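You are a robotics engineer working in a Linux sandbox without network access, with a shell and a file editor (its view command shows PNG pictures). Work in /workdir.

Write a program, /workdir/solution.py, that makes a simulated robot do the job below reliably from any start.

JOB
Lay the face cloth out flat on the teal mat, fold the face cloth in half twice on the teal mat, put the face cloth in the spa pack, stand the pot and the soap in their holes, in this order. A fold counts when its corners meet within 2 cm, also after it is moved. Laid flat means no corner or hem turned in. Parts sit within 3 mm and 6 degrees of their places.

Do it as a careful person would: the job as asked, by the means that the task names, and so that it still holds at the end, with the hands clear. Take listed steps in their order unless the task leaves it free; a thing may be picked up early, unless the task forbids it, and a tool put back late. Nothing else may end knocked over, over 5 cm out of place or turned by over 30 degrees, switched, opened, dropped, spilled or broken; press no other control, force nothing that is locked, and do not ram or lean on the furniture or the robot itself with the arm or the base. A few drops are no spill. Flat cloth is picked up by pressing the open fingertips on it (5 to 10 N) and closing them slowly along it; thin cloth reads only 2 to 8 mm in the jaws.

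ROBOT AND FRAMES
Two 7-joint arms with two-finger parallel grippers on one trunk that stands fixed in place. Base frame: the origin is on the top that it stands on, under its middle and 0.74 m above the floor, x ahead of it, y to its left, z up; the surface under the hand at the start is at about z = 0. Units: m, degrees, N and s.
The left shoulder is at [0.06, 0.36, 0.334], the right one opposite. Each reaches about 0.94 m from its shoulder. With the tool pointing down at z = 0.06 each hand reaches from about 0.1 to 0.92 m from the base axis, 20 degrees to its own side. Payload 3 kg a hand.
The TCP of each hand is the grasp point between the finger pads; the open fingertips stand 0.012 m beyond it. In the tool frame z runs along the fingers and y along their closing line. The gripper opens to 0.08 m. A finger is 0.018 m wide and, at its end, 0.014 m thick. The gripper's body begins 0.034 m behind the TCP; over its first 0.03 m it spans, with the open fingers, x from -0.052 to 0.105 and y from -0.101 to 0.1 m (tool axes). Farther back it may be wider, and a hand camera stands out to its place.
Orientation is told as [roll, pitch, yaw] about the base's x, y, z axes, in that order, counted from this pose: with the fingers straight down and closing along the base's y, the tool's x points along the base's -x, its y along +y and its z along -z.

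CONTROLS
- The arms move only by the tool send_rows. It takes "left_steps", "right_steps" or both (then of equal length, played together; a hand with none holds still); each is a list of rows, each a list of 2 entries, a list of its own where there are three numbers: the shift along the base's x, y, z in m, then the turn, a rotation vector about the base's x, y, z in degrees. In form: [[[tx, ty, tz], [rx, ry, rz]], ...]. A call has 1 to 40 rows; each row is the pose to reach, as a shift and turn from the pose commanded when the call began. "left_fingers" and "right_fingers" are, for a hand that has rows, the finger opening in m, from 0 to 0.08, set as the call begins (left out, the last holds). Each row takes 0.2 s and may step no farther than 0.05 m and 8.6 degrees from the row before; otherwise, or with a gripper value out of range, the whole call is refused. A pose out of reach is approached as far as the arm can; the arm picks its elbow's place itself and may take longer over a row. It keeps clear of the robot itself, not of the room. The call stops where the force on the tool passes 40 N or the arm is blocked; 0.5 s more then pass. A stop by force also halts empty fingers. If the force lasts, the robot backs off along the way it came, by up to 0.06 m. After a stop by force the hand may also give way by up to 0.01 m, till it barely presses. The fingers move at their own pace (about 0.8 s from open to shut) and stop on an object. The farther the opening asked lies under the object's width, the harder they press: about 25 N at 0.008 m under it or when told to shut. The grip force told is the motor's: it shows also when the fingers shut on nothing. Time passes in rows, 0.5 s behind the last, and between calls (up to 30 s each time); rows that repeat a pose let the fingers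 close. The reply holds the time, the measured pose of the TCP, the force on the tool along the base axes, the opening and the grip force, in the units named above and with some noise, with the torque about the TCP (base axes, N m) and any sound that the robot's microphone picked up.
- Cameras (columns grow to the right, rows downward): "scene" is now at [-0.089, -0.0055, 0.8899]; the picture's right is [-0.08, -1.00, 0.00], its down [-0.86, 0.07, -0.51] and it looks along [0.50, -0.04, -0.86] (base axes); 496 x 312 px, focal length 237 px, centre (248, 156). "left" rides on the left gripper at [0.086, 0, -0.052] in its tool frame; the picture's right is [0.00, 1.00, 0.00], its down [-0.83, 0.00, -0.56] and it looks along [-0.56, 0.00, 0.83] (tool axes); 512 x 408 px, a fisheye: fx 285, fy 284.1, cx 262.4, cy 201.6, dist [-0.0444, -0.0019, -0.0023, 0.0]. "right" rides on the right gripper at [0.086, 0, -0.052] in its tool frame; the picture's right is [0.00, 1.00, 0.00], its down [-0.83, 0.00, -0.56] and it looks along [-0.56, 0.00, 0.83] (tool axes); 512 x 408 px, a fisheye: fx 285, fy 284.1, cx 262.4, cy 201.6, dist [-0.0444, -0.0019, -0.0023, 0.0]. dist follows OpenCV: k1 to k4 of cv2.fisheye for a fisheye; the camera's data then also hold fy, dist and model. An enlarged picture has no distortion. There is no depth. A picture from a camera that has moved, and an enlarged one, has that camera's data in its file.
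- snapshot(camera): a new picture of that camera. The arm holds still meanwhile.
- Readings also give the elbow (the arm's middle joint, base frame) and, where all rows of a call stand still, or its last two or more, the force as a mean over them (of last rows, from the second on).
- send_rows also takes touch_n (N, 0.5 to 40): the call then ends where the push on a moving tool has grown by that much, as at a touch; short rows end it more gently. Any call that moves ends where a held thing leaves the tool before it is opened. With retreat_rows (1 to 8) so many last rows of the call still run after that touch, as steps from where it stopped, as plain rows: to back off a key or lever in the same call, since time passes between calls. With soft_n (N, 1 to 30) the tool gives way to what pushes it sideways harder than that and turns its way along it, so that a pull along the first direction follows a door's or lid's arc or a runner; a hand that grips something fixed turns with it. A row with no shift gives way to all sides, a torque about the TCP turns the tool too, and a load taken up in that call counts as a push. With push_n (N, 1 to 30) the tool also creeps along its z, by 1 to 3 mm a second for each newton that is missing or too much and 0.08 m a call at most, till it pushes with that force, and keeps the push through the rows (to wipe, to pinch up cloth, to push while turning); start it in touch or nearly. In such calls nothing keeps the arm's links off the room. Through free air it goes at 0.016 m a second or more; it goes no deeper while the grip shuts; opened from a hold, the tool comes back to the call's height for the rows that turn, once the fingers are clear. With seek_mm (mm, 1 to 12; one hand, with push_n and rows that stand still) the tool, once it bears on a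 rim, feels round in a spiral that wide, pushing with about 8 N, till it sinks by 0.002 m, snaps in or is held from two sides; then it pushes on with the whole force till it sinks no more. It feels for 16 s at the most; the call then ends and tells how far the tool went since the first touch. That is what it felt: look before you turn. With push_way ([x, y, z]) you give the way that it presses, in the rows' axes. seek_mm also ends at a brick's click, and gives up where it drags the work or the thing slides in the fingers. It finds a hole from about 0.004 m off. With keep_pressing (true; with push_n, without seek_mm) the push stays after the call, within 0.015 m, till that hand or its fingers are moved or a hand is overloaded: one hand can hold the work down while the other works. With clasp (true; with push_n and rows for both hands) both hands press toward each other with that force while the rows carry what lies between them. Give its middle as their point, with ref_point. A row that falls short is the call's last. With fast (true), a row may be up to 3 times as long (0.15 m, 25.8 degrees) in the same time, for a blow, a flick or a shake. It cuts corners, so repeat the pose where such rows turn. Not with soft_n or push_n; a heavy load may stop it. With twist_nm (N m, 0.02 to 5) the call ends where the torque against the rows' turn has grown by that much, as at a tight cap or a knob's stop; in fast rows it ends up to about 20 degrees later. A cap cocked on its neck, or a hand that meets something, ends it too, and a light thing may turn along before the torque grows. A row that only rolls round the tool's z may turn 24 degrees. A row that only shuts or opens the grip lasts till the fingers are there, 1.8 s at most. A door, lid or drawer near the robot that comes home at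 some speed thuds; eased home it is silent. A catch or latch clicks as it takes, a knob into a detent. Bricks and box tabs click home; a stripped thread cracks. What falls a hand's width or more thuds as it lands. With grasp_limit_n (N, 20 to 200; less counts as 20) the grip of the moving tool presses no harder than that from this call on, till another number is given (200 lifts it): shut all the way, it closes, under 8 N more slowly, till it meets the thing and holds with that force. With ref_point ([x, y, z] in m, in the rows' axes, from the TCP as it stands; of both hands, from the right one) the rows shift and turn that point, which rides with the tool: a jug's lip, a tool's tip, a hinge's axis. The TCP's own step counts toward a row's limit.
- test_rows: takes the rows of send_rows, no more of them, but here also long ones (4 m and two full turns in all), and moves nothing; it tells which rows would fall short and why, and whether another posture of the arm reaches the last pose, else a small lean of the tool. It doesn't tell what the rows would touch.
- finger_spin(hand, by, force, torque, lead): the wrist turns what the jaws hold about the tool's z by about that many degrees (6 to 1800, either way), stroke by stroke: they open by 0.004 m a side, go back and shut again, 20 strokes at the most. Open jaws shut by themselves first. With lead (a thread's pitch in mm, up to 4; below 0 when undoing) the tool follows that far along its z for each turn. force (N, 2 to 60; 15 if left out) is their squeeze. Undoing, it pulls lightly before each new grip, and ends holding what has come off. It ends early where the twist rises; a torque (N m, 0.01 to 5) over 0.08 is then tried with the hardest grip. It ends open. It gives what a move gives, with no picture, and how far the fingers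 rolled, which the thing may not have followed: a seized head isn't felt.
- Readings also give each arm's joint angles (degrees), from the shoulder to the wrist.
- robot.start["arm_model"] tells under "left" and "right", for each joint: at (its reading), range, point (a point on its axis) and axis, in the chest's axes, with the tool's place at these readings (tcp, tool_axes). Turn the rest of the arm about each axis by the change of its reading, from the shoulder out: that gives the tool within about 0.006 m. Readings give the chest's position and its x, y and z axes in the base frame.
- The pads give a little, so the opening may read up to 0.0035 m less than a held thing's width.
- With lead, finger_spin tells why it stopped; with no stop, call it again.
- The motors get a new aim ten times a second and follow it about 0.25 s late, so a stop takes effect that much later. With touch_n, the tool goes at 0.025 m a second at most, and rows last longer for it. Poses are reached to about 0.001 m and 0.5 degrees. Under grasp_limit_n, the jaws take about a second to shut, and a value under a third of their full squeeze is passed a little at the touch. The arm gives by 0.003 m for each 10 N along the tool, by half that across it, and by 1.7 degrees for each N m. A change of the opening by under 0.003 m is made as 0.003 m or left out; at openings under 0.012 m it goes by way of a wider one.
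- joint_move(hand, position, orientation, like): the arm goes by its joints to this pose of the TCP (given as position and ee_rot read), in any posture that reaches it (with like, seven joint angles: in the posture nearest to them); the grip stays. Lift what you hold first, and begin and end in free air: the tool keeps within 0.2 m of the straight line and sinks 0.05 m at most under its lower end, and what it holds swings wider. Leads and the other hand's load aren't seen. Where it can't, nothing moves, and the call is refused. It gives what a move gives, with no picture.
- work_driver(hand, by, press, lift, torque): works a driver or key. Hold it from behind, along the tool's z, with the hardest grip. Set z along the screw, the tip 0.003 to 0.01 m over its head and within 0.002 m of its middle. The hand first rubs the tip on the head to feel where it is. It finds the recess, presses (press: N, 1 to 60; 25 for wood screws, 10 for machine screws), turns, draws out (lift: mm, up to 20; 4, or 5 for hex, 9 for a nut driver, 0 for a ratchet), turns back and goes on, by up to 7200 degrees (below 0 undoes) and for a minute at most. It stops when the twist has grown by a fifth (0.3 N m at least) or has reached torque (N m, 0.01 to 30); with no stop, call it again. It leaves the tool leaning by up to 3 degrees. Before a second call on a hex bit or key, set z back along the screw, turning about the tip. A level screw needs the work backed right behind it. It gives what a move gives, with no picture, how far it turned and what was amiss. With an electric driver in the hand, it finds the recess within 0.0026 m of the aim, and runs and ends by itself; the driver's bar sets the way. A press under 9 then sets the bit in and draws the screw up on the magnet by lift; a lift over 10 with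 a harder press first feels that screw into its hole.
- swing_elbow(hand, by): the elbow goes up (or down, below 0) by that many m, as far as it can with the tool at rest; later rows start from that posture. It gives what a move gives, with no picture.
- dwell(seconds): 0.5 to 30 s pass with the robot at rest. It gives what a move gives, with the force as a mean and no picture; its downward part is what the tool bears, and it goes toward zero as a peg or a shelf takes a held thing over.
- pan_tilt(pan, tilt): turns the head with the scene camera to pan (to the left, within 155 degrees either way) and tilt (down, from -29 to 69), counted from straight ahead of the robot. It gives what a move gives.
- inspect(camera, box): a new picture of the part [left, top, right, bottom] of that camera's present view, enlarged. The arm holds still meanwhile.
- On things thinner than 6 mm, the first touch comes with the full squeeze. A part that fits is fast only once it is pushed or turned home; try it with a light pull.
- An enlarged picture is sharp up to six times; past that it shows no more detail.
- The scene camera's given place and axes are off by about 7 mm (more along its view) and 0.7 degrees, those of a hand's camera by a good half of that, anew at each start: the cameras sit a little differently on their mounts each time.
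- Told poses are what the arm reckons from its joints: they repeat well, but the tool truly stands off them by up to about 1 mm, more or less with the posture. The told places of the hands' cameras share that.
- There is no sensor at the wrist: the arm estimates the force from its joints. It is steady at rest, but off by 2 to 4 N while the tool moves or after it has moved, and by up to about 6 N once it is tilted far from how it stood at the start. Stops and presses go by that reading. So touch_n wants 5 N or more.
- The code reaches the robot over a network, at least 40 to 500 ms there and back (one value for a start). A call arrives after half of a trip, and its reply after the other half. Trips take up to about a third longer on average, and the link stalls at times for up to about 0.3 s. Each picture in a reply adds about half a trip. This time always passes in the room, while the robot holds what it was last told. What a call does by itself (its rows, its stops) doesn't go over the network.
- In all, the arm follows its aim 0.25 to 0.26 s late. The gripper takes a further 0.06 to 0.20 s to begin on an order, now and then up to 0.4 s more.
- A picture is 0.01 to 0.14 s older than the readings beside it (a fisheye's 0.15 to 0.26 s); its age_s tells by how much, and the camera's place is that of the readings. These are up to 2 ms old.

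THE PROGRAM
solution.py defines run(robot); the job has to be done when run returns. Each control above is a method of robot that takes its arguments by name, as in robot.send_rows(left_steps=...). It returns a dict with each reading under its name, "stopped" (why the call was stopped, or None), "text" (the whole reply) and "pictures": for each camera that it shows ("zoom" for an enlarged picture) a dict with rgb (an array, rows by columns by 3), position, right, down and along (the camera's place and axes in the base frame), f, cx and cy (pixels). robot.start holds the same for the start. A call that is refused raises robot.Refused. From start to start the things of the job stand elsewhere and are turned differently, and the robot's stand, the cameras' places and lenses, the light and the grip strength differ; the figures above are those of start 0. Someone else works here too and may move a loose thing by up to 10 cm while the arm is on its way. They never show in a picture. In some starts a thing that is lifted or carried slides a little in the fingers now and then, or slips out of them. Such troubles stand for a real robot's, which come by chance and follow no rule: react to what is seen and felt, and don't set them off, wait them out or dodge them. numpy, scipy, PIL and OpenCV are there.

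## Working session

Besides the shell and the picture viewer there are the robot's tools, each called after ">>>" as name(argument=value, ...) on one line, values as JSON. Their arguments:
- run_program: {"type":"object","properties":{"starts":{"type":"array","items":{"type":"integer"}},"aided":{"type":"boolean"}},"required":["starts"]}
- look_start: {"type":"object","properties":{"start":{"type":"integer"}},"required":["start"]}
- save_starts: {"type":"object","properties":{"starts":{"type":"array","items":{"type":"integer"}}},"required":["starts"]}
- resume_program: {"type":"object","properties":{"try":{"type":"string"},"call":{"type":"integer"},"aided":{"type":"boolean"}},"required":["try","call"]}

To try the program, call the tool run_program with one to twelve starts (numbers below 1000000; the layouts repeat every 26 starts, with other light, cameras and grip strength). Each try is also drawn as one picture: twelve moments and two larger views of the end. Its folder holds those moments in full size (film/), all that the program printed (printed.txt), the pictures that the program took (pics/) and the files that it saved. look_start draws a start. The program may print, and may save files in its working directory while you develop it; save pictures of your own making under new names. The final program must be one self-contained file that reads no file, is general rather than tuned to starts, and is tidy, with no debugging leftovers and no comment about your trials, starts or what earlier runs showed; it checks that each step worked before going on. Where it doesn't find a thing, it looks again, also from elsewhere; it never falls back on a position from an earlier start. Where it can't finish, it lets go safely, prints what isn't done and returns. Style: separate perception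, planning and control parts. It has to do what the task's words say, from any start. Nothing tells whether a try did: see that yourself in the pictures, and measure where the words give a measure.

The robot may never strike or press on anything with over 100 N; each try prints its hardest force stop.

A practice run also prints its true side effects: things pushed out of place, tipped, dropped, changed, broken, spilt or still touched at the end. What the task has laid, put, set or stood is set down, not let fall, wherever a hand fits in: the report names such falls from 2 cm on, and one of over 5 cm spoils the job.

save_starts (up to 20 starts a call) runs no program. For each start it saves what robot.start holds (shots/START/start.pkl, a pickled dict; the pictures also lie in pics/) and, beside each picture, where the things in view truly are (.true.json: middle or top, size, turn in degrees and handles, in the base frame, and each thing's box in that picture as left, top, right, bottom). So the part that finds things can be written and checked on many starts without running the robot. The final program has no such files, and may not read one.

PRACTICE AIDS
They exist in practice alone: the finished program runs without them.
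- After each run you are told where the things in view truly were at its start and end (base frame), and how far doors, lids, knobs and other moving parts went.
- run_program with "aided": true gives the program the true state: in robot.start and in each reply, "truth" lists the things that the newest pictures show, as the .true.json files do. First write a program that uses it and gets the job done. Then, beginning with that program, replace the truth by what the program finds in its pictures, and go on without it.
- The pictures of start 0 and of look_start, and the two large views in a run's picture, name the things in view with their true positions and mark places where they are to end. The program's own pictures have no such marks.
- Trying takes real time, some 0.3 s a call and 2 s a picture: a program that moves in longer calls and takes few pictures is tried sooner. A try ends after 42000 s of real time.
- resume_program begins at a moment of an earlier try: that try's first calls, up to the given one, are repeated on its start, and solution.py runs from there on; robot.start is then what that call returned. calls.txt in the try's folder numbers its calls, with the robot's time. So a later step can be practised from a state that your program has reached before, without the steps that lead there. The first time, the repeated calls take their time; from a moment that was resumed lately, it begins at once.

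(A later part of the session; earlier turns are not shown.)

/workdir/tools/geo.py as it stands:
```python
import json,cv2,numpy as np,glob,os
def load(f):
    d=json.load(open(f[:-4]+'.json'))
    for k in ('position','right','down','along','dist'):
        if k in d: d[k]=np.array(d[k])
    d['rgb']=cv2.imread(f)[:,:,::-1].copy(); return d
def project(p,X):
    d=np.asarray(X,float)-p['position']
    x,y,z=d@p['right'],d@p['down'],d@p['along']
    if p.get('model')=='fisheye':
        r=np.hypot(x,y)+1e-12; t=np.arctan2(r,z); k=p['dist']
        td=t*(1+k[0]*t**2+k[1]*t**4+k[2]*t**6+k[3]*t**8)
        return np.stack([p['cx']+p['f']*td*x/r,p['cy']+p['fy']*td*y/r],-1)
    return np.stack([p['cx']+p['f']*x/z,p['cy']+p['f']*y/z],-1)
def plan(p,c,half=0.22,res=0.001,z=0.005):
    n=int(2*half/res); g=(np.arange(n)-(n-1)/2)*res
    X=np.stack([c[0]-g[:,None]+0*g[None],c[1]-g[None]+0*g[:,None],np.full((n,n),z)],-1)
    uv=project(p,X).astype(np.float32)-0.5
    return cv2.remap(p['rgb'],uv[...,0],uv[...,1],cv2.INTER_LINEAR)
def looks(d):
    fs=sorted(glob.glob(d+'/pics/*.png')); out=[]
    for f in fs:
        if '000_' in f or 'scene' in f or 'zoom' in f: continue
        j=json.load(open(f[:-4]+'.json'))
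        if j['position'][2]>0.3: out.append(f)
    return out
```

```bash
cd /workdir; cat src/parts/e_arms.py
```

```text
# ======================================================================================
# Control
# ======================================================================================

class Arms:
    """The robot, led by paths."""

    def __init__(self, robot):
        self.robot, self.state = robot, dict(robot.start)
        self.cameras = {name: Camera() for name in ('scene', *HANDS)}
        self.at_rest = True

    def call(self, control, **arguments):
        try:
            reply = getattr(self.robot, control)(**arguments)
        except self.robot.Refused as refusal:
            raise Setback(f'{control} was refused: {refusal}') from refusal
        self.state.update(reply)
        return reply

    def pose(self, hand):
        position, (roll, pitch, yaw) = np.array(self.state[f'{hand}_position']), self.state[f'{hand}_ee_rot']
        return np.array([*position, natural_yaw(hand, position[:2], yaw), pitch, roll])

    def where(self, hands):
        return {hand: self.pose(hand) for hand in hands}

    def width(self, hand):
        return self.state[f'{hand}_width']

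    def holds(self, hand):
        return self.width(hand) > 0.0018 and self.state[f'{hand}_grip_force'] > 4

    def look(self, camera):
        """A picture, taken once the arms have come to rest."""
        if not self.at_rest:
            self.call('dwell', seconds=0.5)
            self.at_rest = True
        picture = self.call('snapshot', camera=camera)['pictures'][camera]
        return View(picture, self.cameras[camera], orientation(self.pose(camera)) if camera in HANDS else None)

    def enlarge(self, hand, view, points):
        """A sharper picture of the part of the hand's present view that shows the points."""
        pixels = np.clip(view.project(points), 0, np.array(view.rgb.shape[1::-1]) - 1).astype(int)
        box = [*pixels.min(0).tolist(), *pixels.max(0).tolist()]
        return View(self.call('inspect', camera=hand, box=box)['pictures']['zoom'], view.camera, view.wrist)

    def fill_in(self, path, step, turn):
        path = [{hand: np.array([*each[:3], natural_yaw(hand, each[:2], each[3]), *each[4:]])
                 for hand, each in waypoint.items()} for waypoint in path]
        return interpolate([self.where(path[0]), *path], step, turn)

    def can_follow(self, path):
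        rows = as_rows(self.fill_in(path, 0.15, 40)[:40], self.where(path[0]))
        return 'fall short' not in self.call('test_rows', **rows)['text']

    def send(self, waypoints, opening=None, **options):
        """One call's worth of waypoints; tells whether the call ended early, at a touch that was asked for."""
        rows = as_rows(waypoints, self.where(waypoints[0]))
        fingers = {} if opening is None else {f'{hand}_fingers': float(opening) for hand in waypoints[0]}
        self.at_rest = False
        reason = self.call('send_rows', **rows, **fingers, **options)['stopped']
        if reason and ('left the tool' in reason or not {'touch_n', 'seek_mm'} & set(options)):
            raise Setback(reason)
        return bool(reason)

    def move(self, path, step=0.04, opening=None, **options):
        """Follow the path; tells whether a touch ended the move."""
        waypoints = self.fill_in(path, step, 8)
        for first in range(0, len(waypoints), 40):
            batch = waypoints[first:first + 40]
            if self.send(batch, None if first else opening, **options):
                return True
            if any(length((self.pose(hand) - goal)[:3]) > 0.012 for hand, goal in batch[-1].items()):
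                raise Setback('a pose is out of reach')
        return False

    def stay(self, hands, rows=1, opening=None, **options):
        return self.send([self.where(hands)] * rows, opening, **options)

    def route(self, goal):
        return [at_least(self.where(goal), SAFE_HEIGHT), at_least(goal, SAFE_HEIGHT), goal]

    def carry(self, path, step=0.04):
        """Follow the path with something in every hand that moves."""
        self.move(path, step)
        if not all(map(self.holds, path[0])):
            raise Setback('the fingers lost their hold')

    def unwind(self, hand):
        """Park the hand with the arm in a posture like its first one."""
        with suppress(Setback):
            self.move([at_least(self.where([hand]), 0.2)])
        x, y, z, yaw, pitch, roll = PARKED[hand].tolist()
        self.at_rest = False
        self.call('joint_move', hand=hand, position=[x, y, z], orientation=[roll, pitch, yaw],
                  like=list(self.robot.start[f'{hand}_joint angles']))

    def travel(self, goal, opening=None):
        """Go there by way of a safe height; an arm that gets stuck sets out again from a better posture."""
        try:
            self.move(self.route(goal), 0.045, opening)
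        except Setback:
            for hand in goal:
                self.unwind(hand)
            self.move(self.route(goal), 0.045, opening)

    def park(self, hands=HANDS):
        away = {hand: PARKED[hand] for hand in hands if length((self.pose(hand) - PARKED[hand])[:3]) > 0.02}
        if away:
            self.travel(away)

    def make_way_for(self, hands):
        self.park([hand for hand in HANDS if hand not in hands])

    def visit(self, hand, goal, opening=None):
        """One hand goes there, with the other one out of its way."""
        self.make_way_for([hand])
        self.travel({hand: goal}, opening)

    def feel_down(self, hands, floor):
        """Go straight down till the hands touch something or reach the floor; tells whether they touched."""
        return self.move([at_height(self.where(hands), floor)], 0.01, touch_n=6)

    def shift(self, hands, by, step=0.02, opening=None):
        self.move([{hand: each + (*by, 0, 0, 0) for hand, each in self.where(hands).items()}], step, opening)

    def rise(self, hands, by):
        self.shift(hands, (0, 0, by))

    def gather(self, hands, push):
        """Press the open fingertips on the cloth below and close them along it."""
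        self.feel_down(hands, FINGERTIP + 0.003)
        for _ in range(4):
            before = self.where(hands)
            self.stay(hands, 3, push_n=push)
            if all(before[hand][2] - self.pose(hand)[2] < 0.004 for hand in hands):
                break
        if any(self.pose(hand)[2] > FINGERTIP + 0.027 for hand in hands):
            raise Setback('something hard is under the fingers')
        self.stay(hands, 1, 0, push_n=push)
        stalled = [hand for hand in hands if self.state[f'{hand}_grip_force'] < 12]
        if stalled:
            self.rise(stalled, 0.002)
            self.stay(stalled, 2, 0)

    def pinch(self, grip, opening, push=8, least=0.0025, inward=None):
        """Pinch up that much cloth. Given a point to move towards, a hand that misses tries again, wider."""
        self.travel(at_height(grip, 0.065), opening)
        hands = list(grip)
        for retries in range(0 if inward is None else 2, -1, -1):
            self.gather(hands, push)
            hands = [hand for hand in hands if self.width(hand) < least]
            if not hands:
                return
            self.stay(hands, 1, opening)
            self.rise(hands, 0.025)
            if retries:
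                opening += 0.012
                self.move([{hand: each + (*direction(inward - each[:2]) * 0.011, 0, 0, 0, 0)
                            for hand, each in self.where(hands).items()}], opening=opening)
        self.stay(list(grip), 1, opening)
        raise Setback('the fingers caught too little of the cloth')

    def unpinch(self, hands, opening, push=7):
        """Press the held cloth down and spread it again with the opening fingers."""
        self.stay(hands, 2, push_n=push)
        self.stay(hands, 2, opening, push_n=push)
        self.rise(hands, 0.03)


class Lookout:
    """Takes the cameras to where they can find and measure things."""

    def __init__(self, arms):
        self.arms = arms
        self.mat = None
        self.last_seen = {}

    def wide_views(self):
        """Views of the table from one place after another."""
        yield self.arms.look('scene')
        self.arms.park()
        yield self.arms.look('scene')
        for hand, places in (('left', ((0.42, 0.30), (0.52, 0.50), (0.50, 0.0))), ('right', ((0.42, -0.33),))):
            for place in places:
                self.arms.visit(hand, overhead(np.array(place), 0.33, 0))
                yield self.arms.look(hand)

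    def locate(self, name, spot, measure):
        """Measure the thing where it was last seen, else wherever a wide view spots it."""
        for guess in itertools.chain([self.last_seen.get(name)], map(spot, self.wide_views())):
            found = None if guess is None else measure(guess)
            if found is not None:
                self.last_seen[name] = found
                return found
        raise Setback(f'the {name} is nowhere to be seen')

    def above(self, point, z=0.25):
        hand = 'left' if point[1] > self.mat.centre[1] - 0.15 else 'right'
        self.arms.visit(hand, overhead(point, z, 0 if hand == 'left' else 90))
        return self.arms.look(hand)

    def both_above(self, point, yaw=90, pitch=0):
        self.arms.travel({hand: pose(point + Y * side * 0.145, 0.29, -side * yaw, pitch)
                          for hand, side in zip(HANDS, (1, -1))})
        return [self.arms.look(hand) for hand in HANDS]

    def survey(self):
        """Find the mat, and by its edges how the hands' cameras sit."""
        def measure(mat):
            views = self.both_above(mat.centre + X * 0.06, 0, 15)
            views += self.both_above(mat.centre, 90) + self.both_above(mat.centre, 170)
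            return calibrate(views, mat)

        self.mat = self.locate('mat', find_mat, measure)

    @staticmethod
    def home_in(guess, look, spot):
        """Look at the guess till what is spotted lies there; gives its frame, or None, and the last view."""
        for _ in range(3):
            view = look(guess.centre)
            found = spot(view, guess.centre)
            if found is None or length(found.centre - guess.centre) < 0.04:
                return found, view
            guess = found
        return None, view

    def pack(self):
        def measure(guess):
            pack, view = self.home_in(guess, self.above, lambda view, _: find_pack(view))
            return pack and fit_pack(view, pack)

        return self.locate('pack', find_pack, measure)

    def tray(self):
        """The tray's frame, and the cloth's outline if it lies in there. From afar, the cloth marks the tray."""
        cloth = None

        def spot(view):
            outline = find_cloth([view], TRAY_RIM / 2)
            return outline and outline.box

        def measure(guess):
            nonlocal cloth
            tray, view = self.home_in(guess, self.above, find_tray)
            cloth = tray and cloth_in_tray(view, tray)
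            return tray

        return self.locate('tray', spot, measure), cloth

    def cloth(self, near):
        """The cloth's outline, and the views that it comes from."""
        views = self.both_above(near)
        seen = find_cloth(views, LAYER)
        if seen is None or length(seen.box.centre - near) > 0.15:
            views = []
            for view in self.wide_views():
                seen = find_cloth([view], 3 * LAYER)
                if seen is not None:
                    views = [self.above(seen.box.centre, 0.3)]
                    break
        outline = views and find_cloth(views, LAYER - 0.001, Grid.around(seen.box.centre, 0.26, 0.001))
        if not outline:
            raise Setback('the cloth is nowhere to be seen')
        return outline, views

    def stack(self, near, yaw, layers):
        """The folded cloth, from straight above."""
        for _ in range(3):
            self.arms.visit('left', overhead(near + X * 0.01, 0.19, -170, 20))
            stack = Stack.seen([self.arms.look('left')], near, yaw, layers)
            if stack is None:
                break
            if length(stack.frame.centre - near) < 0.04:
                return stack
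            near = stack.frame.centre
        raise Setback('the folded cloth is not where it was left')

    def corners(self, stack, hands):
        """Sharp views of the stack's corners at the given hands' sides: from above, then from outside."""
        frame, views = stack.frame, {hand: [] for hand in hands}
        self.arms.make_way_for(hands)
        for lean in (0, 0.055):
            self.arms.travel({hand: overhead(frame.world(stack.tip(side) + np.array([1, side]) * (lean - 0.005)),
                                             0.15, -170 if hand == 'left' else 170, 20) for hand, side in hands.items()})
            for hand, side in hands.items():
                patch = frame.world(stack.tip(side) - np.array([1, side]) * 0.02 + box_corners((0.08, 0.08)))
                views[hand].append(self.arms.enlarge(hand, self.arms.look(hand), raised(patch, stack.top / 2)))
        return views

    def close_up(self, point, yaw):
        self.arms.visit('left', overhead(point, SAFE_HEIGHT, yaw))
        return self.arms.look('left')

    def hole(self, pack, part):
        """The pack's frame as it best tells the part's hole."""
        view = self.close_up(pack.world(part.hole), seating_yaw(pack, part))
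        return fit_hole(view, pack, part) or pack

    def part(self, part):
        """Where the part stands, from two views that also tell the height of its foot."""
        def spot(view, _=None):
            return spot_part(view, part, part.height)

        def look(point, aside=-0.06):
            hand = 'left' if length(point - SHOULDER['left']) > 0.24 else 'right'
            yaw = heading(point - SHOULDER[hand])
            self.arms.visit(hand, overhead(point + unit(yaw + 90) * aside, 0.15, yaw))
            return self.arms.look(hand)

        def measure(guess):
            guess, view = self.home_in(guess, look, spot)
            if guess is None:
                return None
            views = [view, look(guess.centre, 0.06)]
            starts = [spot_part(view, part, z + part.height) for z in (0, HOLE_FLOOR, INSERT_TOP)]
            fits = [fit_part(views, part, start or guess, lift=True) for start in starts]
            frame, share = max(fits, key=lambda fit: fit[1])
            return frame if share > 0.45 else None

        return self.locate(part.name, spot, measure)

    def held(self, hand, part):
        """Where the part sits in the hand, from the grasp point, along and across the jaws."""
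        x, y, z, yaw = self.arms.pose(hand)[:4]
        jaws = Frame(np.array([x, y]), yaw)
        frame, share = fit_part([self.arms.look(hand)], part, Frame(jaws.centre, yaw + 90, z - GRIP_HEIGHT), True)
        return jaws.local(frame.centre) if share > 0.5 else None
```

```bash
cd /workdir; cat src/parts/f_job.py src/parts/z_dev.py src/x27.py
```

```text
# ======================================================================================
# The job
# ======================================================================================

class ClothWork:
    """Takes the cloth from its tray to the pack."""
    ROUNDS = 4
    LAYS = 12

    def __init__(self, arms, lookout):
        self.arms, self.lookout = arms, lookout
        self.chance = np.random.default_rng(0)
        self.site = self.tray = self.pack = None
        self.tray_moved, self.tray_pushed = np.zeros(2), False
        self.last_held = []

    def choose_site(self):
        """A place near the mat's middle that leaves the fingers room beside the pack."""
        (x, y), self.pack = self.lookout.mat.centre, self.lookout.pack()
        beside_pack = self.pack.world(box_corners(PACK))[:, 1].min() - 0.195
        self.site = np.array([x, np.clip(beside_pack, y - 0.02, y + 0.01)])

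    def see_tray(self):
        """Find the tray and note how far the last push took it; gives the cloth's outline if it is in there."""
        before = self.tray
        self.tray, cloth = self.lookout.tray()
        if self.tray_pushed:
            self.tray_moved += self.tray.centre - before.centre
        self.tray_pushed = False
        return cloth

    def shove_tray(self, wanted, tolerance):
        """Move the tray till the shift that is still wanted is small; gives the cloth's outline if it is in there."""
        cloth = self.see_tray()
        for _ in range(3):
            shift = wanted()
            if length(shift) < tolerance:
                break
            path = shove_path(self.tray, shift)
            self.arms.visit('left', at_height(path[0], 0.065)['left'], 0.08)
            if not self.arms.feel_down(['left'], path[0]['left'][2]):
                self.tray_pushed = True
                self.lookout.last_seen['tray'] = replace(self.tray, centre=self.tray.centre + shift)
                with suppress(Setback):
                    self.arms.move(path, 0.02)
            cloth = self.see_tray()
        return cloth

    def clear_tray(self):
        return self.shove_tray(lambda: clearing_shift(self.tray, self.site), 0.011)

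    def restore_tray(self):
        if length(self.tray_moved) > 0.025:
            self.shove_tray(lambda: -self.tray_moved, 0.025)
        if length(self.tray_moved) > 0.045:
            raise Setback('the tray is not back in its place')

    def set_down(self):
        """Lay whatever the hands still hold of the cloth on the mat."""
        holding = [hand for hand in HANDS if self.arms.holds(hand)]
        if holding:
            hand, other = holding[0], HANDS[holding[0] == 'left']
            with suppress(Setback):
                self.arms.stay([other], 1, 0.05)
                self.arms.park([other])
            with suppress(Setback):
                self.drape(hand)

    def drape(self, hand):
        *lift, lay = draping_path(hand, self.arms.pose(hand), self.site)
        try:
            self.arms.carry(lift)
            self.arms.move([lay], 0.035)
        finally:
            self.let_go([hand])

    def let_go(self, hands, opening=0.05):
        self.arms.stay(hands, 1, opening)
        self.last_held = [self.arms.pose(hand)[:2] for hand in hands]

    def stretch(self, widest):
        """Draw the hands apart till the cloth between them is taut; gives the gap to keep."""
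        left, right = self.arms.where(HANDS).values()
        self.arms.move([abreast((left + right)[:2] / 2, widest, left[2])], 0.005, touch_n=6)
        return length((self.arms.pose('left') - self.arms.pose('right'))[:2]) - 0.004

    def lay(self, way, gap, inset, release):
        start, *path = laying_path(self.site, way, gap, inset, release)
        self.arms.carry([start])
        self.arms.move(path, 0.035)
        self.let_go(HANDS)

    def first_in_reach(self, paths):
        return next((path for path in paths if self.arms.can_follow(path)), None)

    def take_near_corner(self, near, far, opening):
        """The left hand takes the cloth's corner in the tray's near left angle, if it can reach it."""
        arms, tray = self.arms, self.tray
        arms.park(['right'])
        route = self.first_in_reach(arms.route({'left': pose(near, 0.02, tray.yaw + turn, pitch)})
                                    for turn, pitch in ((-90, 0), (90, 0), (-90, 20), (90, -15)))
        if route is None:
            arms.park(['left'])
            return
        arms.travel(at_height(route[-1], 0.12), opening)
        outline = cloth_in_tray(arms.look('left'), tray)
        if outline is None or length(tray_grip(tray, outline, 1) - near) > 0.025:
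            raise Setback('the cloth has moved')
        arms.pinch(route[-1], opening, inward=tray.centre)
        pulls = [[at_height(route[-1], 0.07), {'left': pose(aside_of(near, far), 0.10, tray.yaw - turn)}]
                 for turn in (110, 150, 190, 250)]
        arms.carry(self.first_in_reach(pulls) or pulls[0], 0.03)

    def take_far_corner(self, far, opening):
        arms, tray = self.arms, self.tray
        arms.travel({'right': pose(far - tray.axes[1] * 0.03, 0.16, tray.yaw + 90)}, opening)
        outline = cloth_in_tray(arms.look('right'), tray)
        if outline and length(tray_grip(tray, outline, -1) - far) < 0.04:
            far = tray_grip(tray, outline, -1)
        arms.pinch({'right': pose(far, 0, tray.yaw + 90)}, opening, inward=tray.centre)
        arms.carry([at_height(arms.where(['right']), 0.10)], 0.03)

    def lay_from_tray(self):
        """Take the two corners at the tray's left side, one after the other, and lay the cloth out."""
        outline = self.clear_tray()
        if outline is None:
            raise Setback('the cloth is not in the tray')
        near, far = tray_grip(self.tray, outline, 1), tray_grip(self.tray, outline, -1)
        self.take_near_corner(near, far, 0.036)
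        self.take_far_corner(far, 0.04)
        if not self.arms.holds('left'):
            self.set_down()
            return
        left, right = (each[:2] for each in self.arms.where(HANDS).values())
        middle, gap, line = (left + right) / 2, length(left - right), nearest_turn(heading(left - right), 150)
        self.arms.carry([abreast(middle + (0.03, 0.04), gap, 0.22, line - 15),
                         abreast(middle + (0.05, 0.08), gap, 0.34, max(90, line - 35)),
                         abreast(self.site - X * 0.14, gap, 0.34)])
        self.lay(1, self.stretch(0.29), 0.04, 0.065)

    def has_room(self, spot):
        walls = np.vstack([self.tray.world(box_outline(TRAY)[0]), self.pack.world(box_outline(PACK)[0])])
        return clearance(spot, walls) > 0.036

    def lay_again(self, outline, attempt):
        """Take the cloth by what looks like a hem and lay it anew; failing that, draw it out by one corner."""
        arms, opening = self.arms, 0.036
        options = holds(outline, opening, self.last_held, lambda: self.chance.uniform(0, 0.3 * attempt))
        options = (hold for hold in options if self.has_room(hold.left) and self.has_room(hold.right))
        for hold in itertools.islice(options, 4 if outline.size[0] > 0.2 else 0):
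            if arms.can_follow(arms.route(at_height(hold.waypoint, 0.02)) + lifting_path(hold, self.site)):
                self.last_held = [hold.left, hold.right]
                arms.pinch(hold.waypoint, opening, inward=outline.box.centre)
                hold = replace(hold, left=arms.pose('left')[:2], right=arms.pose('right')[:2])
                arms.carry(lifting_path(hold, self.site))
                gap = length(hold.left - hold.right) if hold.is_hem else self.stretch(0.31)
                self.lay(hold.laying_way, gap, 0.003 + opening / 2, 0.05)
                return
        self.draw_out(outline)

    def draw_out(self, outline, opening=0.036):
        for spot, inward in loose_spots(outline, opening, lambda: self.chance.uniform(0, 0.15)):
            hand = 'left' if spot[1] > self.site[1] - 0.12 else 'right'
            grip = {hand: pose(spot, 0.02, natural_yaw(hand, spot, heading(inward) - 90, 180))}
            if self.has_room(spot):
                self.arms.make_way_for([hand])
                if self.arms.can_follow(self.arms.route(grip)):
                    self.arms.pinch(grip, opening, inward=outline.box.centre)
                    self.drape(hand)
                    return
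        raise Setback('the cloth lies out of reach')

    def lies_on_site(self, corners):
        frame = square_frame(corners)
        return abs(frame.yaw) < 20 and all(self.lookout.mat.covers(corner, (MAT, MAT)) for corner in corners)

    def flatten(self, outline):
        """Lay the cloth out till it is seen to lie flat on the mat; gives its outline and corners."""
        areas = []
        for attempt in itertools.count():
            corners = outline and flat_corners(outline, 0.004 * (attempt > 3))
            if corners is not None and self.lies_on_site(corners):
                return outline, corners
            if attempt == self.LAYS:
                raise Setback('the cloth does not lie flat')
            areas.append(outline.area / CLOTH ** 2 if outline else 0)
            try:
                if outline is None or self.tray.covers(outline.box.centre, TRAY):
                    self.lay_from_tray()
                elif len(areas) > 2 and areas[-1] < min(areas[-3] + 0.04, 0.6):
                    areas.clear()
                    self.draw_out(outline)
                else:
                    self.lay_again(outline, attempt)
            except Setback:
                self.set_down()
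            outline = self.lookout.cloth(self.site)[0]

    def fold_once(self, outline, corners, biases, sweep):
        grip, lift, lay = first_fold(outline, corners, self.site, biases)
        self.arms.pinch(grip, 0.04)
        self.arms.carry(lift, 0.03)
        self.arms.move(lay, 0.025)
        self.let_go(HANDS)
        if sweep:
            self.arms.shift(HANDS, (-0.05, 0, sweep - 0.026))
        return self.see_strip()

    def see_strip(self):
        outline, views = self.lookout.cloth(self.site)
        return Stack.seen(views, outline.box.centre, 0, 2)

    def fold_twice(self, strip, side, sweep, **kw):
        grip, path = second_fold(strip, side, 0.052, **kw)
        self.arms.park(['right'])
        self.arms.pinch(grip, 0.052, 10, least=0.0075)
        self.arms.move(path, 0.02)
        self.let_go(['left'], 0.03 if sweep else 0.07)
        if sweep:
            self.arms.shift(['left'], (*strip.frame.axes[1] * -side * sweep, 0), 0.015, 0.06)
        return self.lookout.stack(strip.frame.world((0, -side * 0.075)), strip.frame.yaw, 4)

    def stow(self, square):
        self.pack = self.lookout.pack()
        square = self.lookout.stack(square.frame.centre, square.frame.yaw, 4)
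        grip, carry, bay = stowing(square, self.pack)
        self.arms.pinch(grip, 0.08, 12, least=0.0135)
        pressed = self.arms.pose('left')[2]
        self.arms.carry(carry, 0.03)
        self.arms.move([at_height(carry[-1], pressed + 0.007)], 0.012)
        self.arms.unpinch(['left'], 0.08)
        self.pack = self.lookout.pack()
        return self.lookout.stack(self.pack.world(BAY), bay.yaw, 5)

    def carry_out(self):
        """Flatten, fold, fold and stow; whatever comes out badly sends the cloth back to the first step."""
        for turn in range(self.ROUNDS):
            flat = self.flatten(self.lookout.cloth(self.site)[0] if turn else None)
            try:
                strip = self.fold_once(*flat)
                check_strip(strip)
                square = self.fold_twice(strip)
                check_square(square)
                stowed = self.stow(square)
                check_square(stowed)
                check_in_bay(stowed, self.pack)
                return
            except Setback as setback:
                trouble = setback
                self.set_down()
        raise trouble


class PartWork:
    """Stands the pot or the soap in its hole."""
    TRIES = 6

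    def __init__(self, arms, lookout, part):
        self.arms, self.lookout, self.part = arms, lookout, part
        self.pack = None

    def obstacles(self):
        points = [self.pack.world(box_outline(PACK)[0])]
        if self.part is POT:
            with suppress(Setback):
                points.append(self.lookout.part(SOAP).world(SOAP.outline()[0]))
        return np.vstack(points)

    def choose_grasp(self, frame, obstacles, opening):
        liked = seating_yaw(self.pack, self.part)
        for hand in HANDS:
            self.arms.make_way_for([hand])
            for yaw in grasping_yaws(hand, self.part, frame, obstacles, opening, liked):
                first, *rest = grasping_path(hand, frame, yaw)
                if self.arms.can_follow(self.arms.route(first) + rest):
                    return hand, yaw
        raise Setback(f'the {self.part.name} is out of reach')

    def pick(self, hand, frame, yaw, opening):
        """Grasp the part; gives how it is seen to sit in the fingers."""
        arms, part = self.arms, self.part
        arms.travel(grasping_path(hand, frame, yaw)[0])
        frame, share = fit_part([arms.look(hand)], part, frame)
        if not part.is_round:
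            yaw = nearest_turn(frame.yaw - 90, yaw, 180)
        arms.move(grasping_path(hand, frame, yaw)[1:2], opening=opening)
        again, share_again = fit_part([arms.look(hand)], part, frame)
        if min(share, share_again) < 0.45 or length(again.centre - frame.centre) > 0.006:
            raise Setback(f'the {part.name} has moved')
        arms.feel_down([hand], frame.z + GRIP_HEIGHT)
        if arms.pose(hand)[2] > frame.z + GRIP_HEIGHT + 0.005:
            raise Setback(f'the fingers do not fit round the {part.name}')
        arms.stay([hand], 3, 0, grasp_limit_n=20)
        if abs(arms.width(hand) - part.size[0]) > 0.004:
            self.let_go(hand)
            raise Setback(f'the fingers missed the {part.name}')
        return self.lookout.held(hand, part)

    def sink(self):
        """Lower the part till it bears on something; gives how far it then stands above the hole's floor."""
        seated = HOLE_FLOOR + GRIP_HEIGHT
        self.arms.feel_down(['left'], seated - 0.002)
        return self.arms.pose('left')[2] - seated

    def rub_in(self):
        """Press the part down and move it to and fro along the jaws, so that an end on the rim slips off."""
        here = self.arms.pose('left')
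        self.arms.send(solo('left', *[here + (*unit(here[3]) * shift, 0, 0, 0, 0)
                                      for shift in (0, 0.002, 0.004, 0.002, -0.001, -0.004, -0.002, 0)]), push_n=6)

    def insert(self, grasped):
        arms, part = self.arms, self.part
        here, yaw = arms.pose('left'), seating_yaw(self.pack, part)
        places = way_to_hole(self.pack, part, here[:2])
        arms.carry(carrying_path('left', places, here[3], yaw), 0.03)
        held = self.lookout.held('left', part)
        slide = 0.0 if held is None or grasped is None else held[0] - grasped[0]
        goal = places[-1] - unit(yaw) * slide * (abs(slide) > 0.0025)
        arms.move(solo('left', pose(goal, 0.06, yaw)), 0.01)
        proud = self.sink()
        if proud > 0.009:
            arms.stay(['left'], 3, push_n=8, seek_mm=5)
            proud = self.sink()
        if proud > 0.003:
            self.rub_in()
            proud = self.sink()
        if proud > 0.009:
            raise Setback(f'the {part.name} does not go into its hole')
        self.let_go('left')

    def let_go(self, hand):
        self.arms.stay([hand], 3, min(self.arms.width(hand) + 0.008, 0.08))
        self.arms.rise([hand], 0.04)
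        self.lookout.last_seen[self.part.name] = Frame(self.arms.pose(hand)[:2])

    def set_on_mat(self, hand):
        """Set the held part down where the left hand takes it with ease."""
        here, handy = self.arms.pose(hand), self.lookout.mat.world((-0.08, 0.08))
        places = [here[:2], handy]
        if self.pack.covers(here[:2], PACK):
            places[1:] = way_to_hole(self.pack, self.part, handy)[-2::-1]
        try:
            self.arms.carry(carrying_path(hand, places, here[3], heading(handy - SHOULDER[hand])), 0.03)
        finally:
            self.arms.feel_down([hand], GRIP_HEIGHT - 0.005)
            self.let_go(hand)

    def is_seated(self):
        """Whether the part is seen at its hole and its top is felt to be as low as it belongs."""
        arms, part, pack = self.arms, self.part, self.pack
        hole, yaw = pack.world(part.hole), seating_yaw(pack, part)
        frame, share = fit_part([self.lookout.close_up(hole, yaw)], part, Frame(hole, pack.yaw, HOLE_FLOOR))
        if share < 0.4 or length(frame.centre - hole) > 0.008:
            return False
        top = HOLE_FLOOR + part.height + FINGERTIP
        arms.move(solo('left', pose(hole, top + 0.025, yaw)), opening=0)
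        touched = arms.feel_down(['left'], top - 0.004)
        felt = arms.pose('left')[2]
        arms.rise(['left'], 0.04)
        return touched and felt < top + 0.003

    def attempt(self):
        """One go at bringing the part home; tells whether it sits in its hole afterwards."""
        part = self.part
        self.pack = self.lookout.pack()
        obstacles, frame = self.obstacles(), self.lookout.part(part)
        at_hole = length(frame.centre - self.pack.world(part.hole)) < 0.008
        if at_hole and self.is_seated():
            return True
        if not at_hole:
            self.pack = self.lookout.hole(self.pack, part)
        in_pack = self.pack.covers(frame.centre, PACK)
        frame = replace(frame, z=max(frame.z, HOLE_FLOOR) if in_pack else 0.0)
        opening = part.size[0] + (0.01 if in_pack else 0.018)
        hand, yaw = self.choose_grasp(frame, obstacles, opening)
        grasped = self.pick(hand, frame, yaw, opening)
        if hand == 'right' or at_hole:
            self.set_on_mat(hand)
            return False
        self.insert(grasped)
        return self.is_seated()

    def carry_out(self):
        trouble = Setback(f'the {self.part.name} does not sit in its hole')
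        for _ in range(self.TRIES):
            try:
                if self.attempt():
                    return
            except Setback as setback:
                trouble = setback
                for hand in filter(self.arms.holds, HANDS):
                    with suppress(Setback):
                        self.set_on_mat(hand)
        raise trouble


def run(robot):
    arms = Arms(robot)
    lookout = Lookout(arms)
    cloth = ClothWork(arms, lookout)
    steps = [('find the mat', lookout.survey),
             ('find the pack', cloth.choose_site),
             ('lay out, fold and stow the cloth', cloth.carry_out),
             ('stand the pot in its hole', PartWork(arms, lookout, POT).carry_out),
             ('stand the soap in its hole', PartWork(arms, lookout, SOAP).carry_out)]
    for index, (name, step) in enumerate(steps):
        try:
            step()
        except Setback as setback:
            print(f'Not done: {name} ({setback})')
            if index < 2:
                break
    for name, step in (('put the tray back', cloth.restore_tray), ('take the hands clear', arms.park)):
        try:
            step()
        except Setback as setback:
            print(f'Not done: {name} ({setback})')


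# ---- development wrapper (not part of the program) ----
import os, pickle, time, traceback
DEV = dict(n=0, rec=[], tag='', truth={}, log=open('log.txt', 'w'), arms=None, start=int(os.getcwd().split('start')[-1]))
def say(*a):
    t = DEV['arms'].state['t'] if DEV['arms'] else 0
    DEV['log'].write(f"{DEV['n']:4d} {t:6.1f} " + ' '.join(str(x) for x in a) + '\n'); DEV['log'].flush()
def mm(v): return np.round(np.asarray(v, float) * 1000).astype(int).tolist()
def true(name, key='centre'): return next((t for t in DEV['truth'] if t['name'] == name and key in t), None)
def cloth_truth():
    t = true('face cloth')
    if not t: return ''
    c = np.array(t['own_corners']); xy = c[:, :2]
    far = max(length(a - b) for a in xy for b in xy)
    if t['lies_open'] > 0.65: d = 'sides %s mid %s' % (mm([length(xy[i] - xy[i - 1]) for i in range(4)]), mm(xy.mean(0)))
    elif far > 0.1: d = 'c0-c3 %s c1-c2 %s' % (mm(c[0] - c[3]), mm(c[1] - c[2]))
    else: d = 'x %s y %s z %s SPREAD %d' % (mm(xy[:, 0] - xy[:, 0].mean()), mm(xy[:, 1] - xy[:, 1].mean()), mm(c[:, 2]), round(far * 1000))
    return 'TRUE open %.2f top %d %s' % (t['lies_open'], t['top_z'] * 1000, d)
_call = Arms.call
def call(self, control, **kw):
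    DEV['arms'] = self; DEV['n'] += 1
    r = _call(self, control, **kw)
    if r.get('pictures'):
        DEV['truth'] = r.get('truth') or []
        cam = kw.get('camera')
        DEV['rec'].append(dict(n=DEV['n'], t=self.state['t'], control=control, camera=cam, tag=DEV['tag'], truth=DEV['truth'], width=self.width('left'),
                               pose=self.pose(cam) if cam in HANDS else None))
    for l in r['text'].split('\n'):
        if l and not l.startswith(('t:', 'left_', 'right_', 'left j', 'right j', 'chest', 'head', 'truth', 'stops so far', 'every row')) and 'changed by as much' not in l and control not in ('snapshot', 'inspect'):
            say('   TXT', control, l[:170])
    return r
Arms.call = call
_init = Setback.__init__
def _sinit(self, *a): _init(self, *a); say('SETBACK', *a)
Setback.__init__ = _sinit
def dump():
    pickle.dump(dict(rec=DEV['rec'], notes=DEV.get('notes', []), cams={k: (c.cast, c.mount) for k, c in DEV['arms'].cameras.items()}), open('rec.pkl', 'wb'))
def wrap(cls, name, after=None, tag=False):
    f = getattr(cls, name)
    def g(self, *a, **k):
        if tag: DEV['tag'] = name; say('>>', name)
        r = f(self, *a, **k)
        if after:
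            try: after(self, r, *a, **k)
            except Setback: raise
            except Exception: say('DEVERR', traceback.format_exc())
        return r
    setattr(cls, name, g)
def fr(f): return '%s %.1f z%.1f' % (np.round(f.centre * 1000, 1).tolist(), f.yaw, f.z * 1000)
def tr(name):
    t = true(name); return 'TRUE %s %s tilt %s foot %s' % (mm(t['centre'][:2]), t['yaw'], t['tilt'], t['foot_top_z'][0]) if t else ''
FULL = {'pot': 'night cream pot', 'soap': 'boxed soap'}
def zoom(view, cam, point, half):
    px = view.project(raised(point + box_corners((2 * half, 2 * half)), 0.012)); lo, hi = px.min(0), px.max(0)
    box = [int(max(lo[0], 0)), int(max(lo[1], 0)), int(min(hi[0], 511)), int(min(hi[1], 407))]
    if box[2] - box[0] > 20 and box[3] - box[1] > 20: DEV['arms'].call('inspect', camera=cam, box=box)
def stack_text(s):
    return 'size %s area %.3f ledge x+ %s y- %s y+ %s' % (mm(s.outline.size), s.outline.area / 0.09, mm(s.ledge(0, 1, np.linspace(-.06, -.02, 9))), mm(s.ledge(1, -1, np.linspace(0.02, .06, 9))), mm(s.ledge(1, 1, np.linspace(0.02, .06, 9))))
def after_cloth(self, r, *a):
    o = r[0]
    say('cloth area %.3f' % (o.area / 0.09), 'corners', [(mm(c.point), round(c.angle)) for c in o.corners], 'flat' if flat_corners(o) is not None else '', cloth_truth()); dump()
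def after_stack(self, s, near, yaw, layers):
    say('stack', layers, stack_text(s), cloth_truth()); zoom(s.views[0], 'left', s.frame.centre, 0.10); dump()
def after_fold1(self, s, *a):
    say('RES fold1', stack_text(s), 'w', mm([s.extent(0, 1, l) + s.extent(0, -1, l) for l in (0.12, -0.12)]), cloth_truth())
def after_pinch(self, r, grip, *a, **k):
    say('pinch', *['%s %s w%.1f g%.0f' % (h[0], mm(self.pose(h)[:3]), self.width(h) * 1000, self.state[h + '_grip_force']) for h in grip])
wrap(Lookout, 'survey', lambda s, r: say('mat', fr(s.mat), true('teal mat', 'top')), True)
wrap(Lookout, 'pack', lambda s, r: say('pack', fr(r), tr('spa pack')))
wrap(Lookout, 'hole', lambda s, r, p, part: say('hole', fr(r), 'same' if r is p else '', tr('spa pack')))
wrap(Lookout, 'tray', lambda s, r: say('tray', fr(r[0]), bool(r[1]), tr('face cloth tray')))
wrap(Lookout, 'part', lambda s, r, p: say(p.name, fr(r), tr(FULL[p.name])))
wrap(Lookout, 'held', lambda s, r, h, p: say('held', None if r is None else np.round(r * 1000, 1), 'tcp', np.round(s.arms.pose(h)[:4] * [1000, 1000, 1000, 1], 1).tolist(), tr(FULL[p.name])))
def after_corners(self, r, stack, hands):
    DEV.setdefault('notes', []).append(dict(n=DEV['n'], kind='corners', centre=stack.frame.centre, yaw=stack.frame.yaw, top=stack.top, hands=dict(hands), tips={h: stack.frame.world(stack.tip(s)) for h, s in hands.items()}, order=DEV.get('order'), layers=DEV.get('layers'))); dump()
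wrap(Lookout, 'corners', after_corners)
wrap(Lookout, 'cloth', after_cloth); wrap(Lookout, 'stack', after_stack); wrap(Arms, 'pinch', after_pinch)
wrap(Arms, 'feel_down', lambda s, r, hands, floor: DEV['tag'] in ('insert', 'is_seated', 'pick') and say('felt', r, round(s.pose(hands[0])[2] * 1000, 1), 'torque', s.state[hands[0] + '_torque']))
wrap(Arms, 'gather', lambda s, r, hands, p: say('gather', *['%s %s w%.1f g%.0f' % (h[0], mm(s.pose(h)[:3]), s.width(h) * 1000, s.state[h + '_grip_force']) for h in hands]))
wrap(Arms, 'carry', lambda s, r, path, *a: say('carried', *['%s w%.1f g%.0f' % (h[0], s.width(h) * 1000, s.state[h + '_grip_force']) for h in path[0]]))
for _n in ('lay_from_tray', 'lay_again', 'draw_out', 'drape', 'restore_tray'): wrap(ClothWork, _n, None, True)
wrap(ClothWork, 'stretch', lambda s, r, w: say('stretched', mm(r)))
wrap(ClothWork, 'flatten', lambda s, r, *a, **k: say('RES flat', cloth_truth()))
wrap(ClothWork, 'fold_once', None, True); wrap(ClothWork, 'see_strip', after_fold1)
wrap(ClothWork, 'fold_twice', lambda s, r, *a, **k: say('RES fold2', stack_text(r), cloth_truth()), True)
wrap(ClothWork, 'stow', lambda s, r, *a: say('RES stow', stack_text(r), 'off', mm(r.frame.centre - s.pack.world(BAY)), cloth_truth()), True)
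wrap(PartWork, 'set_on_mat', None, True); wrap(PartWork, 'rub_in', lambda s, r: say('rubbed')); wrap(Arms, 'unwind', None, True); wrap(PartWork, 'pick', None, True); wrap(PartWork, 'insert', None, True)
def after_seated(s, r):
    t, p = true(FULL[s.part.name]), true('spa pack')
    say('RES seated', s.part.name, r, tr(FULL[s.part.name]), t and p and np.round((Frame(np.array(p['centre'][:2]), p['yaw']).local(t['centre'][:2]) - s.part.hole) * 1000, 1)); dump()
wrap(PartWork, 'is_seated', after_seated, True)
_run = run
def run(robot):
    t0 = time.time()
    try: _run(robot)
    except Exception: say('ERROR', traceback.format_exc()); raise
    finally:
        say('END real %d s' % (time.time() - t0))
        if DEV['arms']: dump()


# ---- experiment 27 ----
ClothWork.LAYS = 10
def own():
    t = true('face cloth')
    if not t: raise Setback('no truth')
    return np.array(t['own_corners'])
def log_square(tag, sq, side):
    q = own()[DEV['layers']]; d = (q[:, :2] - q[1, :2]) @ sq.frame.axes.T; S = max(length(a - b) for a in d for b in d)
    say('LAY %-6s top %2d x %s u %s z %s S %d' % (tag, true('face cloth')['top_z'] * 1000, mm(d[:, 0]), mm(-d[:, 1] * side), mm(q[:, 2]), round(S * 1000)))
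    return S
def x_carry_out(self):
    n, A, LO = min(DEV['start'] % 26, 11), self.arms, self.lookout; turn = -1
    while A.state['t'] < 470 and turn < 5:
        turn += 1; k = n + turn * 5
        try:
            flat = self.flatten(LO.cloth(self.site)[0] if turn else None)
            c = own(); d = c[:, :2] - c[:, :2].mean(0); f = lambda a, b: int(np.argmax(d @ (a, b)))
            order = DEV['order'] = [f(-1, -1), f(1, -1), f(1, 1), f(-1, 1)]; name = ''.join(map(str, order))
            sign = 1 if name in ('1230', '3012', '3210', '1032') else -1
            biases = ((-0.003, 0.0, 0.003)[k % 3], (0.003, 0.0045)[k // 3 % 2]); sweep = (0.028, 0.0, 0.032)[(k // 2) % 3] if name in ('1230', '3012', '2103', '0321') else (0.028, 0.032)[k % 2]
            say('VAR fold1', name, 'skew seen', mm(skew(flat[1])), 'true', mm(skew(c[:, :2])), 'bias moving/still', np.array(biases) * 1000, 'sweep', mm(sweep))
            strip = self.fold_once(*flat, biases[::sign], sweep)
            br, tr, tl, bl = own()[order][:, :2]; M = strip.frame.axes; e = {1: M @ (bl - tl), -1: M @ (br - tr)}
            side = 1 if e[1][1] + e[-1][1] >= 0 else -1
            tips = {1: np.max([strip.frame.local(p) for p in (bl, tl)], 0), -1: np.max([strip.frame.local(p) * (1, -1) for p in (br, tr)], 0) * (1, -1)}
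            say('STR %s top %2d side %d moving %s still %s tip errors %s %s' % (name, true('face cloth')['top_z'] * 1000, side, mm(e[side] * (1, side)), mm(e[-side] * (1, side)), mm(strip.tip(1) - tips[1]), mm(strip.tip(-1) - tips[-1])))
            if strip.outline.size[0] < 0.28 or max(map(length, e.values())) > 0.05: raise Setback('strip spoilt')
            DEV['layers'] = order[::side]; LO.corners(strip, {'left': 1, 'right': -1})
            sweep = (0, 0.04)[(n + turn) % 2]; say('VAR fold2 sweep', mm(sweep))
            square = self.fold_twice(strip, side, sweep); S = log_square('turned', square, side)
            LO.corners(square, {'left' if side < 0 else 'right': -side})
            if S < 0.035:
                square = self.stow(square); log_square('stowed', square, side); LO.corners(square, {'left': -side})
        except Setback:
            self.set_down()
ClothWork.carry_out = x_carry_out
PartWork.carry_out = lambda self: None
```

```bash
cd /workdir; cat src/parts/c_cloth.py; cat tools/off.py tools/stacks.py; ls runs | tail -15
```

```text
# ---- the cloth ----

@dataclass
class Corner:
    point: np.ndarray
    angle: float
    index: int


class Outline:
    """The cloth's outline from above: evenly spaced points, counter-clockwise."""
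    STEP = 0.001

    def __init__(self, points, area):
        ring = gaussian_filter1d(points, 1.5, axis=0, mode='wrap')
        ring = np.vstack([ring, ring[:1]])
        way = np.concatenate([[0], np.cumsum(np.linalg.norm(np.diff(ring, axis=0), axis=1))])
        self.points = np.stack([np.interp(np.arange(0, way[-1], self.STEP), way, ring[:, i]) for i in (0, 1)], 1)
        self.area = area
        self.box, self.size = enclosing_box(self.points)

    def stretch(self, first, last):
        return self.points[np.arange(first, last + 1) % len(self.points)]

    def between(self, a, b):
        return self.stretch(a.index, a.index + (b.index - a.index) % len(self.points))

    def line(self, first, last):
        points = self.stretch(first, last)
        along = np.linalg.svd(points - points.mean(0))[2][0]
        return points.mean(0), along * np.sign(along @ (points[-1] - points[0]))

    @cached_property
    def corners(self):
        """The sharp outward bends, each where the lines of its two hems cross."""
        ahead = np.roll(self.points, -22, 0) - self.points
        behind = self.points - np.roll(self.points, 22, 0)
        bend = (np.degrees(np.arctan2(*ahead.T[::-1]) - np.arctan2(*behind.T[::-1])) + 150) % 360 - 150
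        peaks = (bend > 40) & (bend >= maximum_filter1d(bend, 51, mode='wrap'))
        corners = []
        for i in np.flatnonzero(peaks):
            (p, into), (q, out) = self.line(i - 30, i - 6), self.line(i + 6, i + 30)
            crossing = p + into * np.linalg.lstsq(np.stack([into, -out], 1), q - p, rcond=None)[0][0]
            point = crossing if length(crossing - self.points[i]) < 0.006 else self.points[i]
            corners.append(Corner(point, 180 - (heading(out) - heading(into)) % 360, i))
        return corners

    def bulge(self, a, b):
        """How far the outline strays from the straight line between two corners."""
        return float(np.abs((self.between(a, b) - a.point) @ left_of(direction(b.point - a.point))).max())

    def ripple(self, a, b):
        """The size of the worst small kink in the hem between two corners."""
        hem = self.between(a, b)[8:-8] @ left_of(direction(b.point - a.point))
        return float(np.abs(hem - gaussian_filter1d(hem, 10, mode='nearest'))[8:-8].max()) if len(hem) > 30 else 0.0

    def depth(self, point):
        """How far inside the outline the point lies."""
        return cv2.pointPolygonTest(np.float32(self.points * 1000), (point * 1000).tolist(), True) / 1000

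    def reach(self, point, way, width=0.009):
        """How far the cloth extends from the point along a direction, within a lane of that half-width."""
        lane = self.points[np.abs((self.points - point) @ left_of(way)) < width]
        along = (lane - point) @ way
        return float(np.median(along[along > along.max() - 0.012])) if len(lane) else 0.0


def find_cloth(views, z, grid=TABLE):
    """The outline of what all views that see a point take for cloth there, at that height."""
    points = raised(grid.xy, z)
    seen = np.array([view.sees(points) for view in views])
    pink = np.array([view.shows('pink', points) for view in views])
    blobs = grid.blobs(tidy((pink | ~seen).all(0) & seen.any(0), 5), 0.05 * CLOTH ** 2)
    return Outline(*blobs[0]) if blobs else None


def cloth_in_tray(view, tray):
    outline = find_cloth([view], TRAY_RIM / 2, Grid.around(tray.centre, 0.24, 0.002))
    return outline if outline and tray.covers(outline.box.centre, TRAY) else None


def flat_corners(outline, slack=0.0):
    """The four corners, counter-clockwise, if the outline is that of the whole cloth lying flat."""
    corners = sorted(outline.corners, key=lambda corner: corner.angle)[:4]
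    corners.sort(key=lambda corner: corner.index)
    if len(corners) < 4 or outline.area < 0.96 * CLOTH ** 2:
        return None
    for a, b in zip(corners, corners[1:] + corners[:1]):
        if abs(length(a.point - b.point) - CLOTH) > 0.0095 + slack or not 68 < a.angle < 100:
            return None
        if outline.bulge(a, b) > 0.016 or outline.ripple(a, b) > 0.002:
            return None
    return np.array([corner.point for corner in corners])


@dataclass
class Stack:
    """Folded cloth. Its frame's x points from the first crease to the hems, and its y along that crease."""
    outline: Outline
    frame: Frame
    views: list
    top: float

    @classmethod
    def seen(cls, views, near, yaw, layers):
        outline = find_cloth(views, (layers - 1) * LAYER + 0.002, Grid.around(near, 0.24, 0.001))
        if outline is None:
            return None
        frame = Frame(outline.box.centre, nearest_turn(outline.box.yaw, yaw, 90))
        return cls(outline, frame, views, layers * LAYER - 0.001)

    def extent(self, axis, sign, lane):
        """How far the cloth reaches from the middle along one of its axes, in the lane at that offset."""
        start = self.frame.centre + self.frame.axes[1 - axis] * lane
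        return self.outline.reach(start, self.frame.axes[axis] * sign, 0.006)

    def tip(self, side):
        """How far any layer reaches along the frame's axes, at the hems' corner on that side."""
        local = self.frame.local(self.outline.points) * (1, side)
        return local[local.sum(1) > local.sum(1).max() - 0.025].max(0) * (1, side)

    def ledge(self, axis, sign, lanes):
        """How far lower layers stick out from under the top one on that side, in those lanes."""
        way, aside = self.frame.axes[axis] * sign, self.frame.axes[1 - axis]
        rim = np.array([self.frame.centre + aside * lane + way * self.extent(axis, sign, lane) for lane in lanes])
        view = min(self.views, key=lambda view: length(view.place[:2] - rim.mean(0)))
        middle = raised(rim - way * 0.0185, self.top)
        offsets, strength = view.steps(view.light, middle, np.tile(way, (len(rim), 1)), 0.0155)
        found = strength > 0.045
        return 0.0185 - float(np.median(offsets[found])) if found.mean() > 0.5 else 0.0


def check_strip(strip):
    """The cloth must be folded in half, hem on hem."""
    widths = [strip.extent(0, 1, lane) + strip.extent(0, -1, lane) for lane in (-0.12, 0.12)]
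    if strip.outline.area > 0.545 * CLOTH ** 2 or not 0.29 < strip.outline.size[0] < 0.33 or max(widths) > 0.158:
        raise Setback('the corners do not meet after the first fold')


def check_square(square):
    """The cloth must be folded in four, corner on corner."""
    if square.outline.size[0] > 0.19:
        raise Setback('the corners do not meet after the second fold')


def check_in_bay(square, pack):
    bay = Frame(pack.world(BAY), pack.yaw)
    if np.abs(bay.local(square.outline.points)).max() > 0.11:
        raise Setback('the cloth does not lie within the bay')
"""Offline helpers: load the program's parts and saved pictures."""
import sys,glob,json,os,types,numpy as np,cv2
sys.path.insert(0,'/workdir/tools')
from geo import load
from mont import montage
from scipy.spatial.transform import Rotation as Rot
M=types.ModuleType('M'); sys.modules['M']=M
exec(compile(''.join(open(f).read() for f in sorted(glob.glob('/workdir/src/parts/[a-y]_*.py'))),'main','exec'),M.__dict__)
CAM=np.array([[0,1,0],[-0.829,0,-0.559],[-0.559,0,0.829]]); DOWN=np.diag([-1.,1,-1])
def view(f,cams):
    p=load(f); kind=f[:-4].split('_')[-1]
    if kind in('scene','zoom'): return M.View(p,cams['scene'])
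    T=np.array([p['right'],p['down'],p['along']]).T@CAM
    return M.View(p,cams[kind],Rot.from_matrix(T@DOWN))
def cams(): return {k:M.Camera() for k in('scene','left','right')}
def truth(s,n,k='centre'):
    return next((t for t in json.load(open(f'/workdir/shots/{s%26}/pics/000_scene.true.json'))['things'] if t['name']==n and k in t),None)
def plan(v,c,half,res,z):
    n=int(2*half/res); g=(np.arange(n)-(n-1)/2)*res
    X=np.stack([c[0]-g[:,None]+0*g[None],c[1]-g[None]+0*g[:,None],np.full((n,n),z)],-1)
    uv=v.project(X).astype(np.float32)-0.5
    im=cv2.remap(np.asarray(v.picture['rgb'],np.uint8),uv[...,0],uv[...,1],cv2.INTER_CUBIC)[:,:,::-1].copy()
    return im,(lambda p:(int(round((c[1]-p[1])/res+(n-1)/2)),int(round((c[0]-p[0])/res+(n-1)/2))))
import pickle
class Run:
    """A try made with the development wrapper."""
    def __init__(s,d):
        s.d=d if d.startswith('/') else '/workdir/runs/'+d; s.start=int(s.d.split('start')[-1]); R=pickle.load(open(s.d+'/rec.pkl','rb')); s.rec=R['rec']; s.notes=R.get('notes')
        s.cams={k:M.Camera(c,m) for k,(c,m) in R['cams'].items()}; s.log=open(s.d+'/log.txt').read().split('\n')
        fs=sorted((f for f in glob.glob(s.d+'/pics/*.png') if not os.path.basename(f).startswith('000_')),key=lambda f:int(os.path.basename(f).split('_')[0]))
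        if 'VAR 0' in s.log[0]: fs=fs[-len(s.rec):]
        for r,f in zip(s.rec,fs):
            assert f[:-4].split('_')[-1]==('zoom' if r['control']=='inspect' else r['camera']),(f,r['n'],r['camera'])
            r['file']=f
    def file(s,r): return r['file']
    def view(s,r): return M.View(load(s.file(r)),s.cams[r['camera']],None if r['pose'] is None else M.orientation(r['pose']))
    def at(s,n): return next(r for r in s.rec if r['n']==n)
    def lines(s,pat):
        import re; return [(int(l[:4]),l) for l in s.log if re.search(pat,l) and l[:4].strip().isdigit()]
def tru(r,name,key='centre'): return next((t for t in r['truth'] if t['name']==name and key in t),None)
def runs(*ns): return [Run(d) for n in ns for d in sorted(glob.glob('/workdir/runs/%03d_start*'%n),key=lambda d:int(d.split('start')[-1])) if os.path.exists(d+'/rec.pkl')]
"""stacks.py RUN PATTERN [cols]: plan views of the zooms at log lines matching the pattern, with true corners."""
import sys,re; sys.path.insert(0,'/workdir/tools')
from off import *
ims=[]
for R in runs(int(sys.argv[1])):
    for n,l in R.lines(sys.argv[2]):
        r=[r for r in R.rec if r['n']<=n and r['control']=='inspect'][-1]; t=tru(r,'face cloth')
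        if not t: continue
        c=np.array(t['centre'][:2]); im,px=plan(R.view(r),c,0.105,0.0007,0.018)
        im=np.clip((im.astype(float)-40)*1.35,0,255).astype(np.uint8)
        for i,q in enumerate(t['own_corners']): cv2.circle(im,px(q),2,(0,255,255),-1); cv2.putText(im,'%d'%i,px(q),0,0.4,(0,255,255),1)
        m=re.search(r'SPREAD (\d+)',l); cv2.putText(im,'%d:%d %s'%(R.start,n,m.group(1) if m else ''),(3,14),0,0.5,(255,255,255),1); ims.append(im)
k=int(sys.argv[3]) if len(sys.argv)>3 else 6
ims+=[np.zeros_like(ims[0])]*(-len(ims)%k)
cv2.imwrite('/workdir/view/m.png',np.vstack([np.hstack(ims[i:i+k]) for i in range(0,len(ims),k)]))
026_start35
026_start36
026_start38
027_start52
027_start53
027_start54
027_start55
027_start56
027_start57
027_start58
027_start59
027_start60
027_start61
027_start62
027_start64
```

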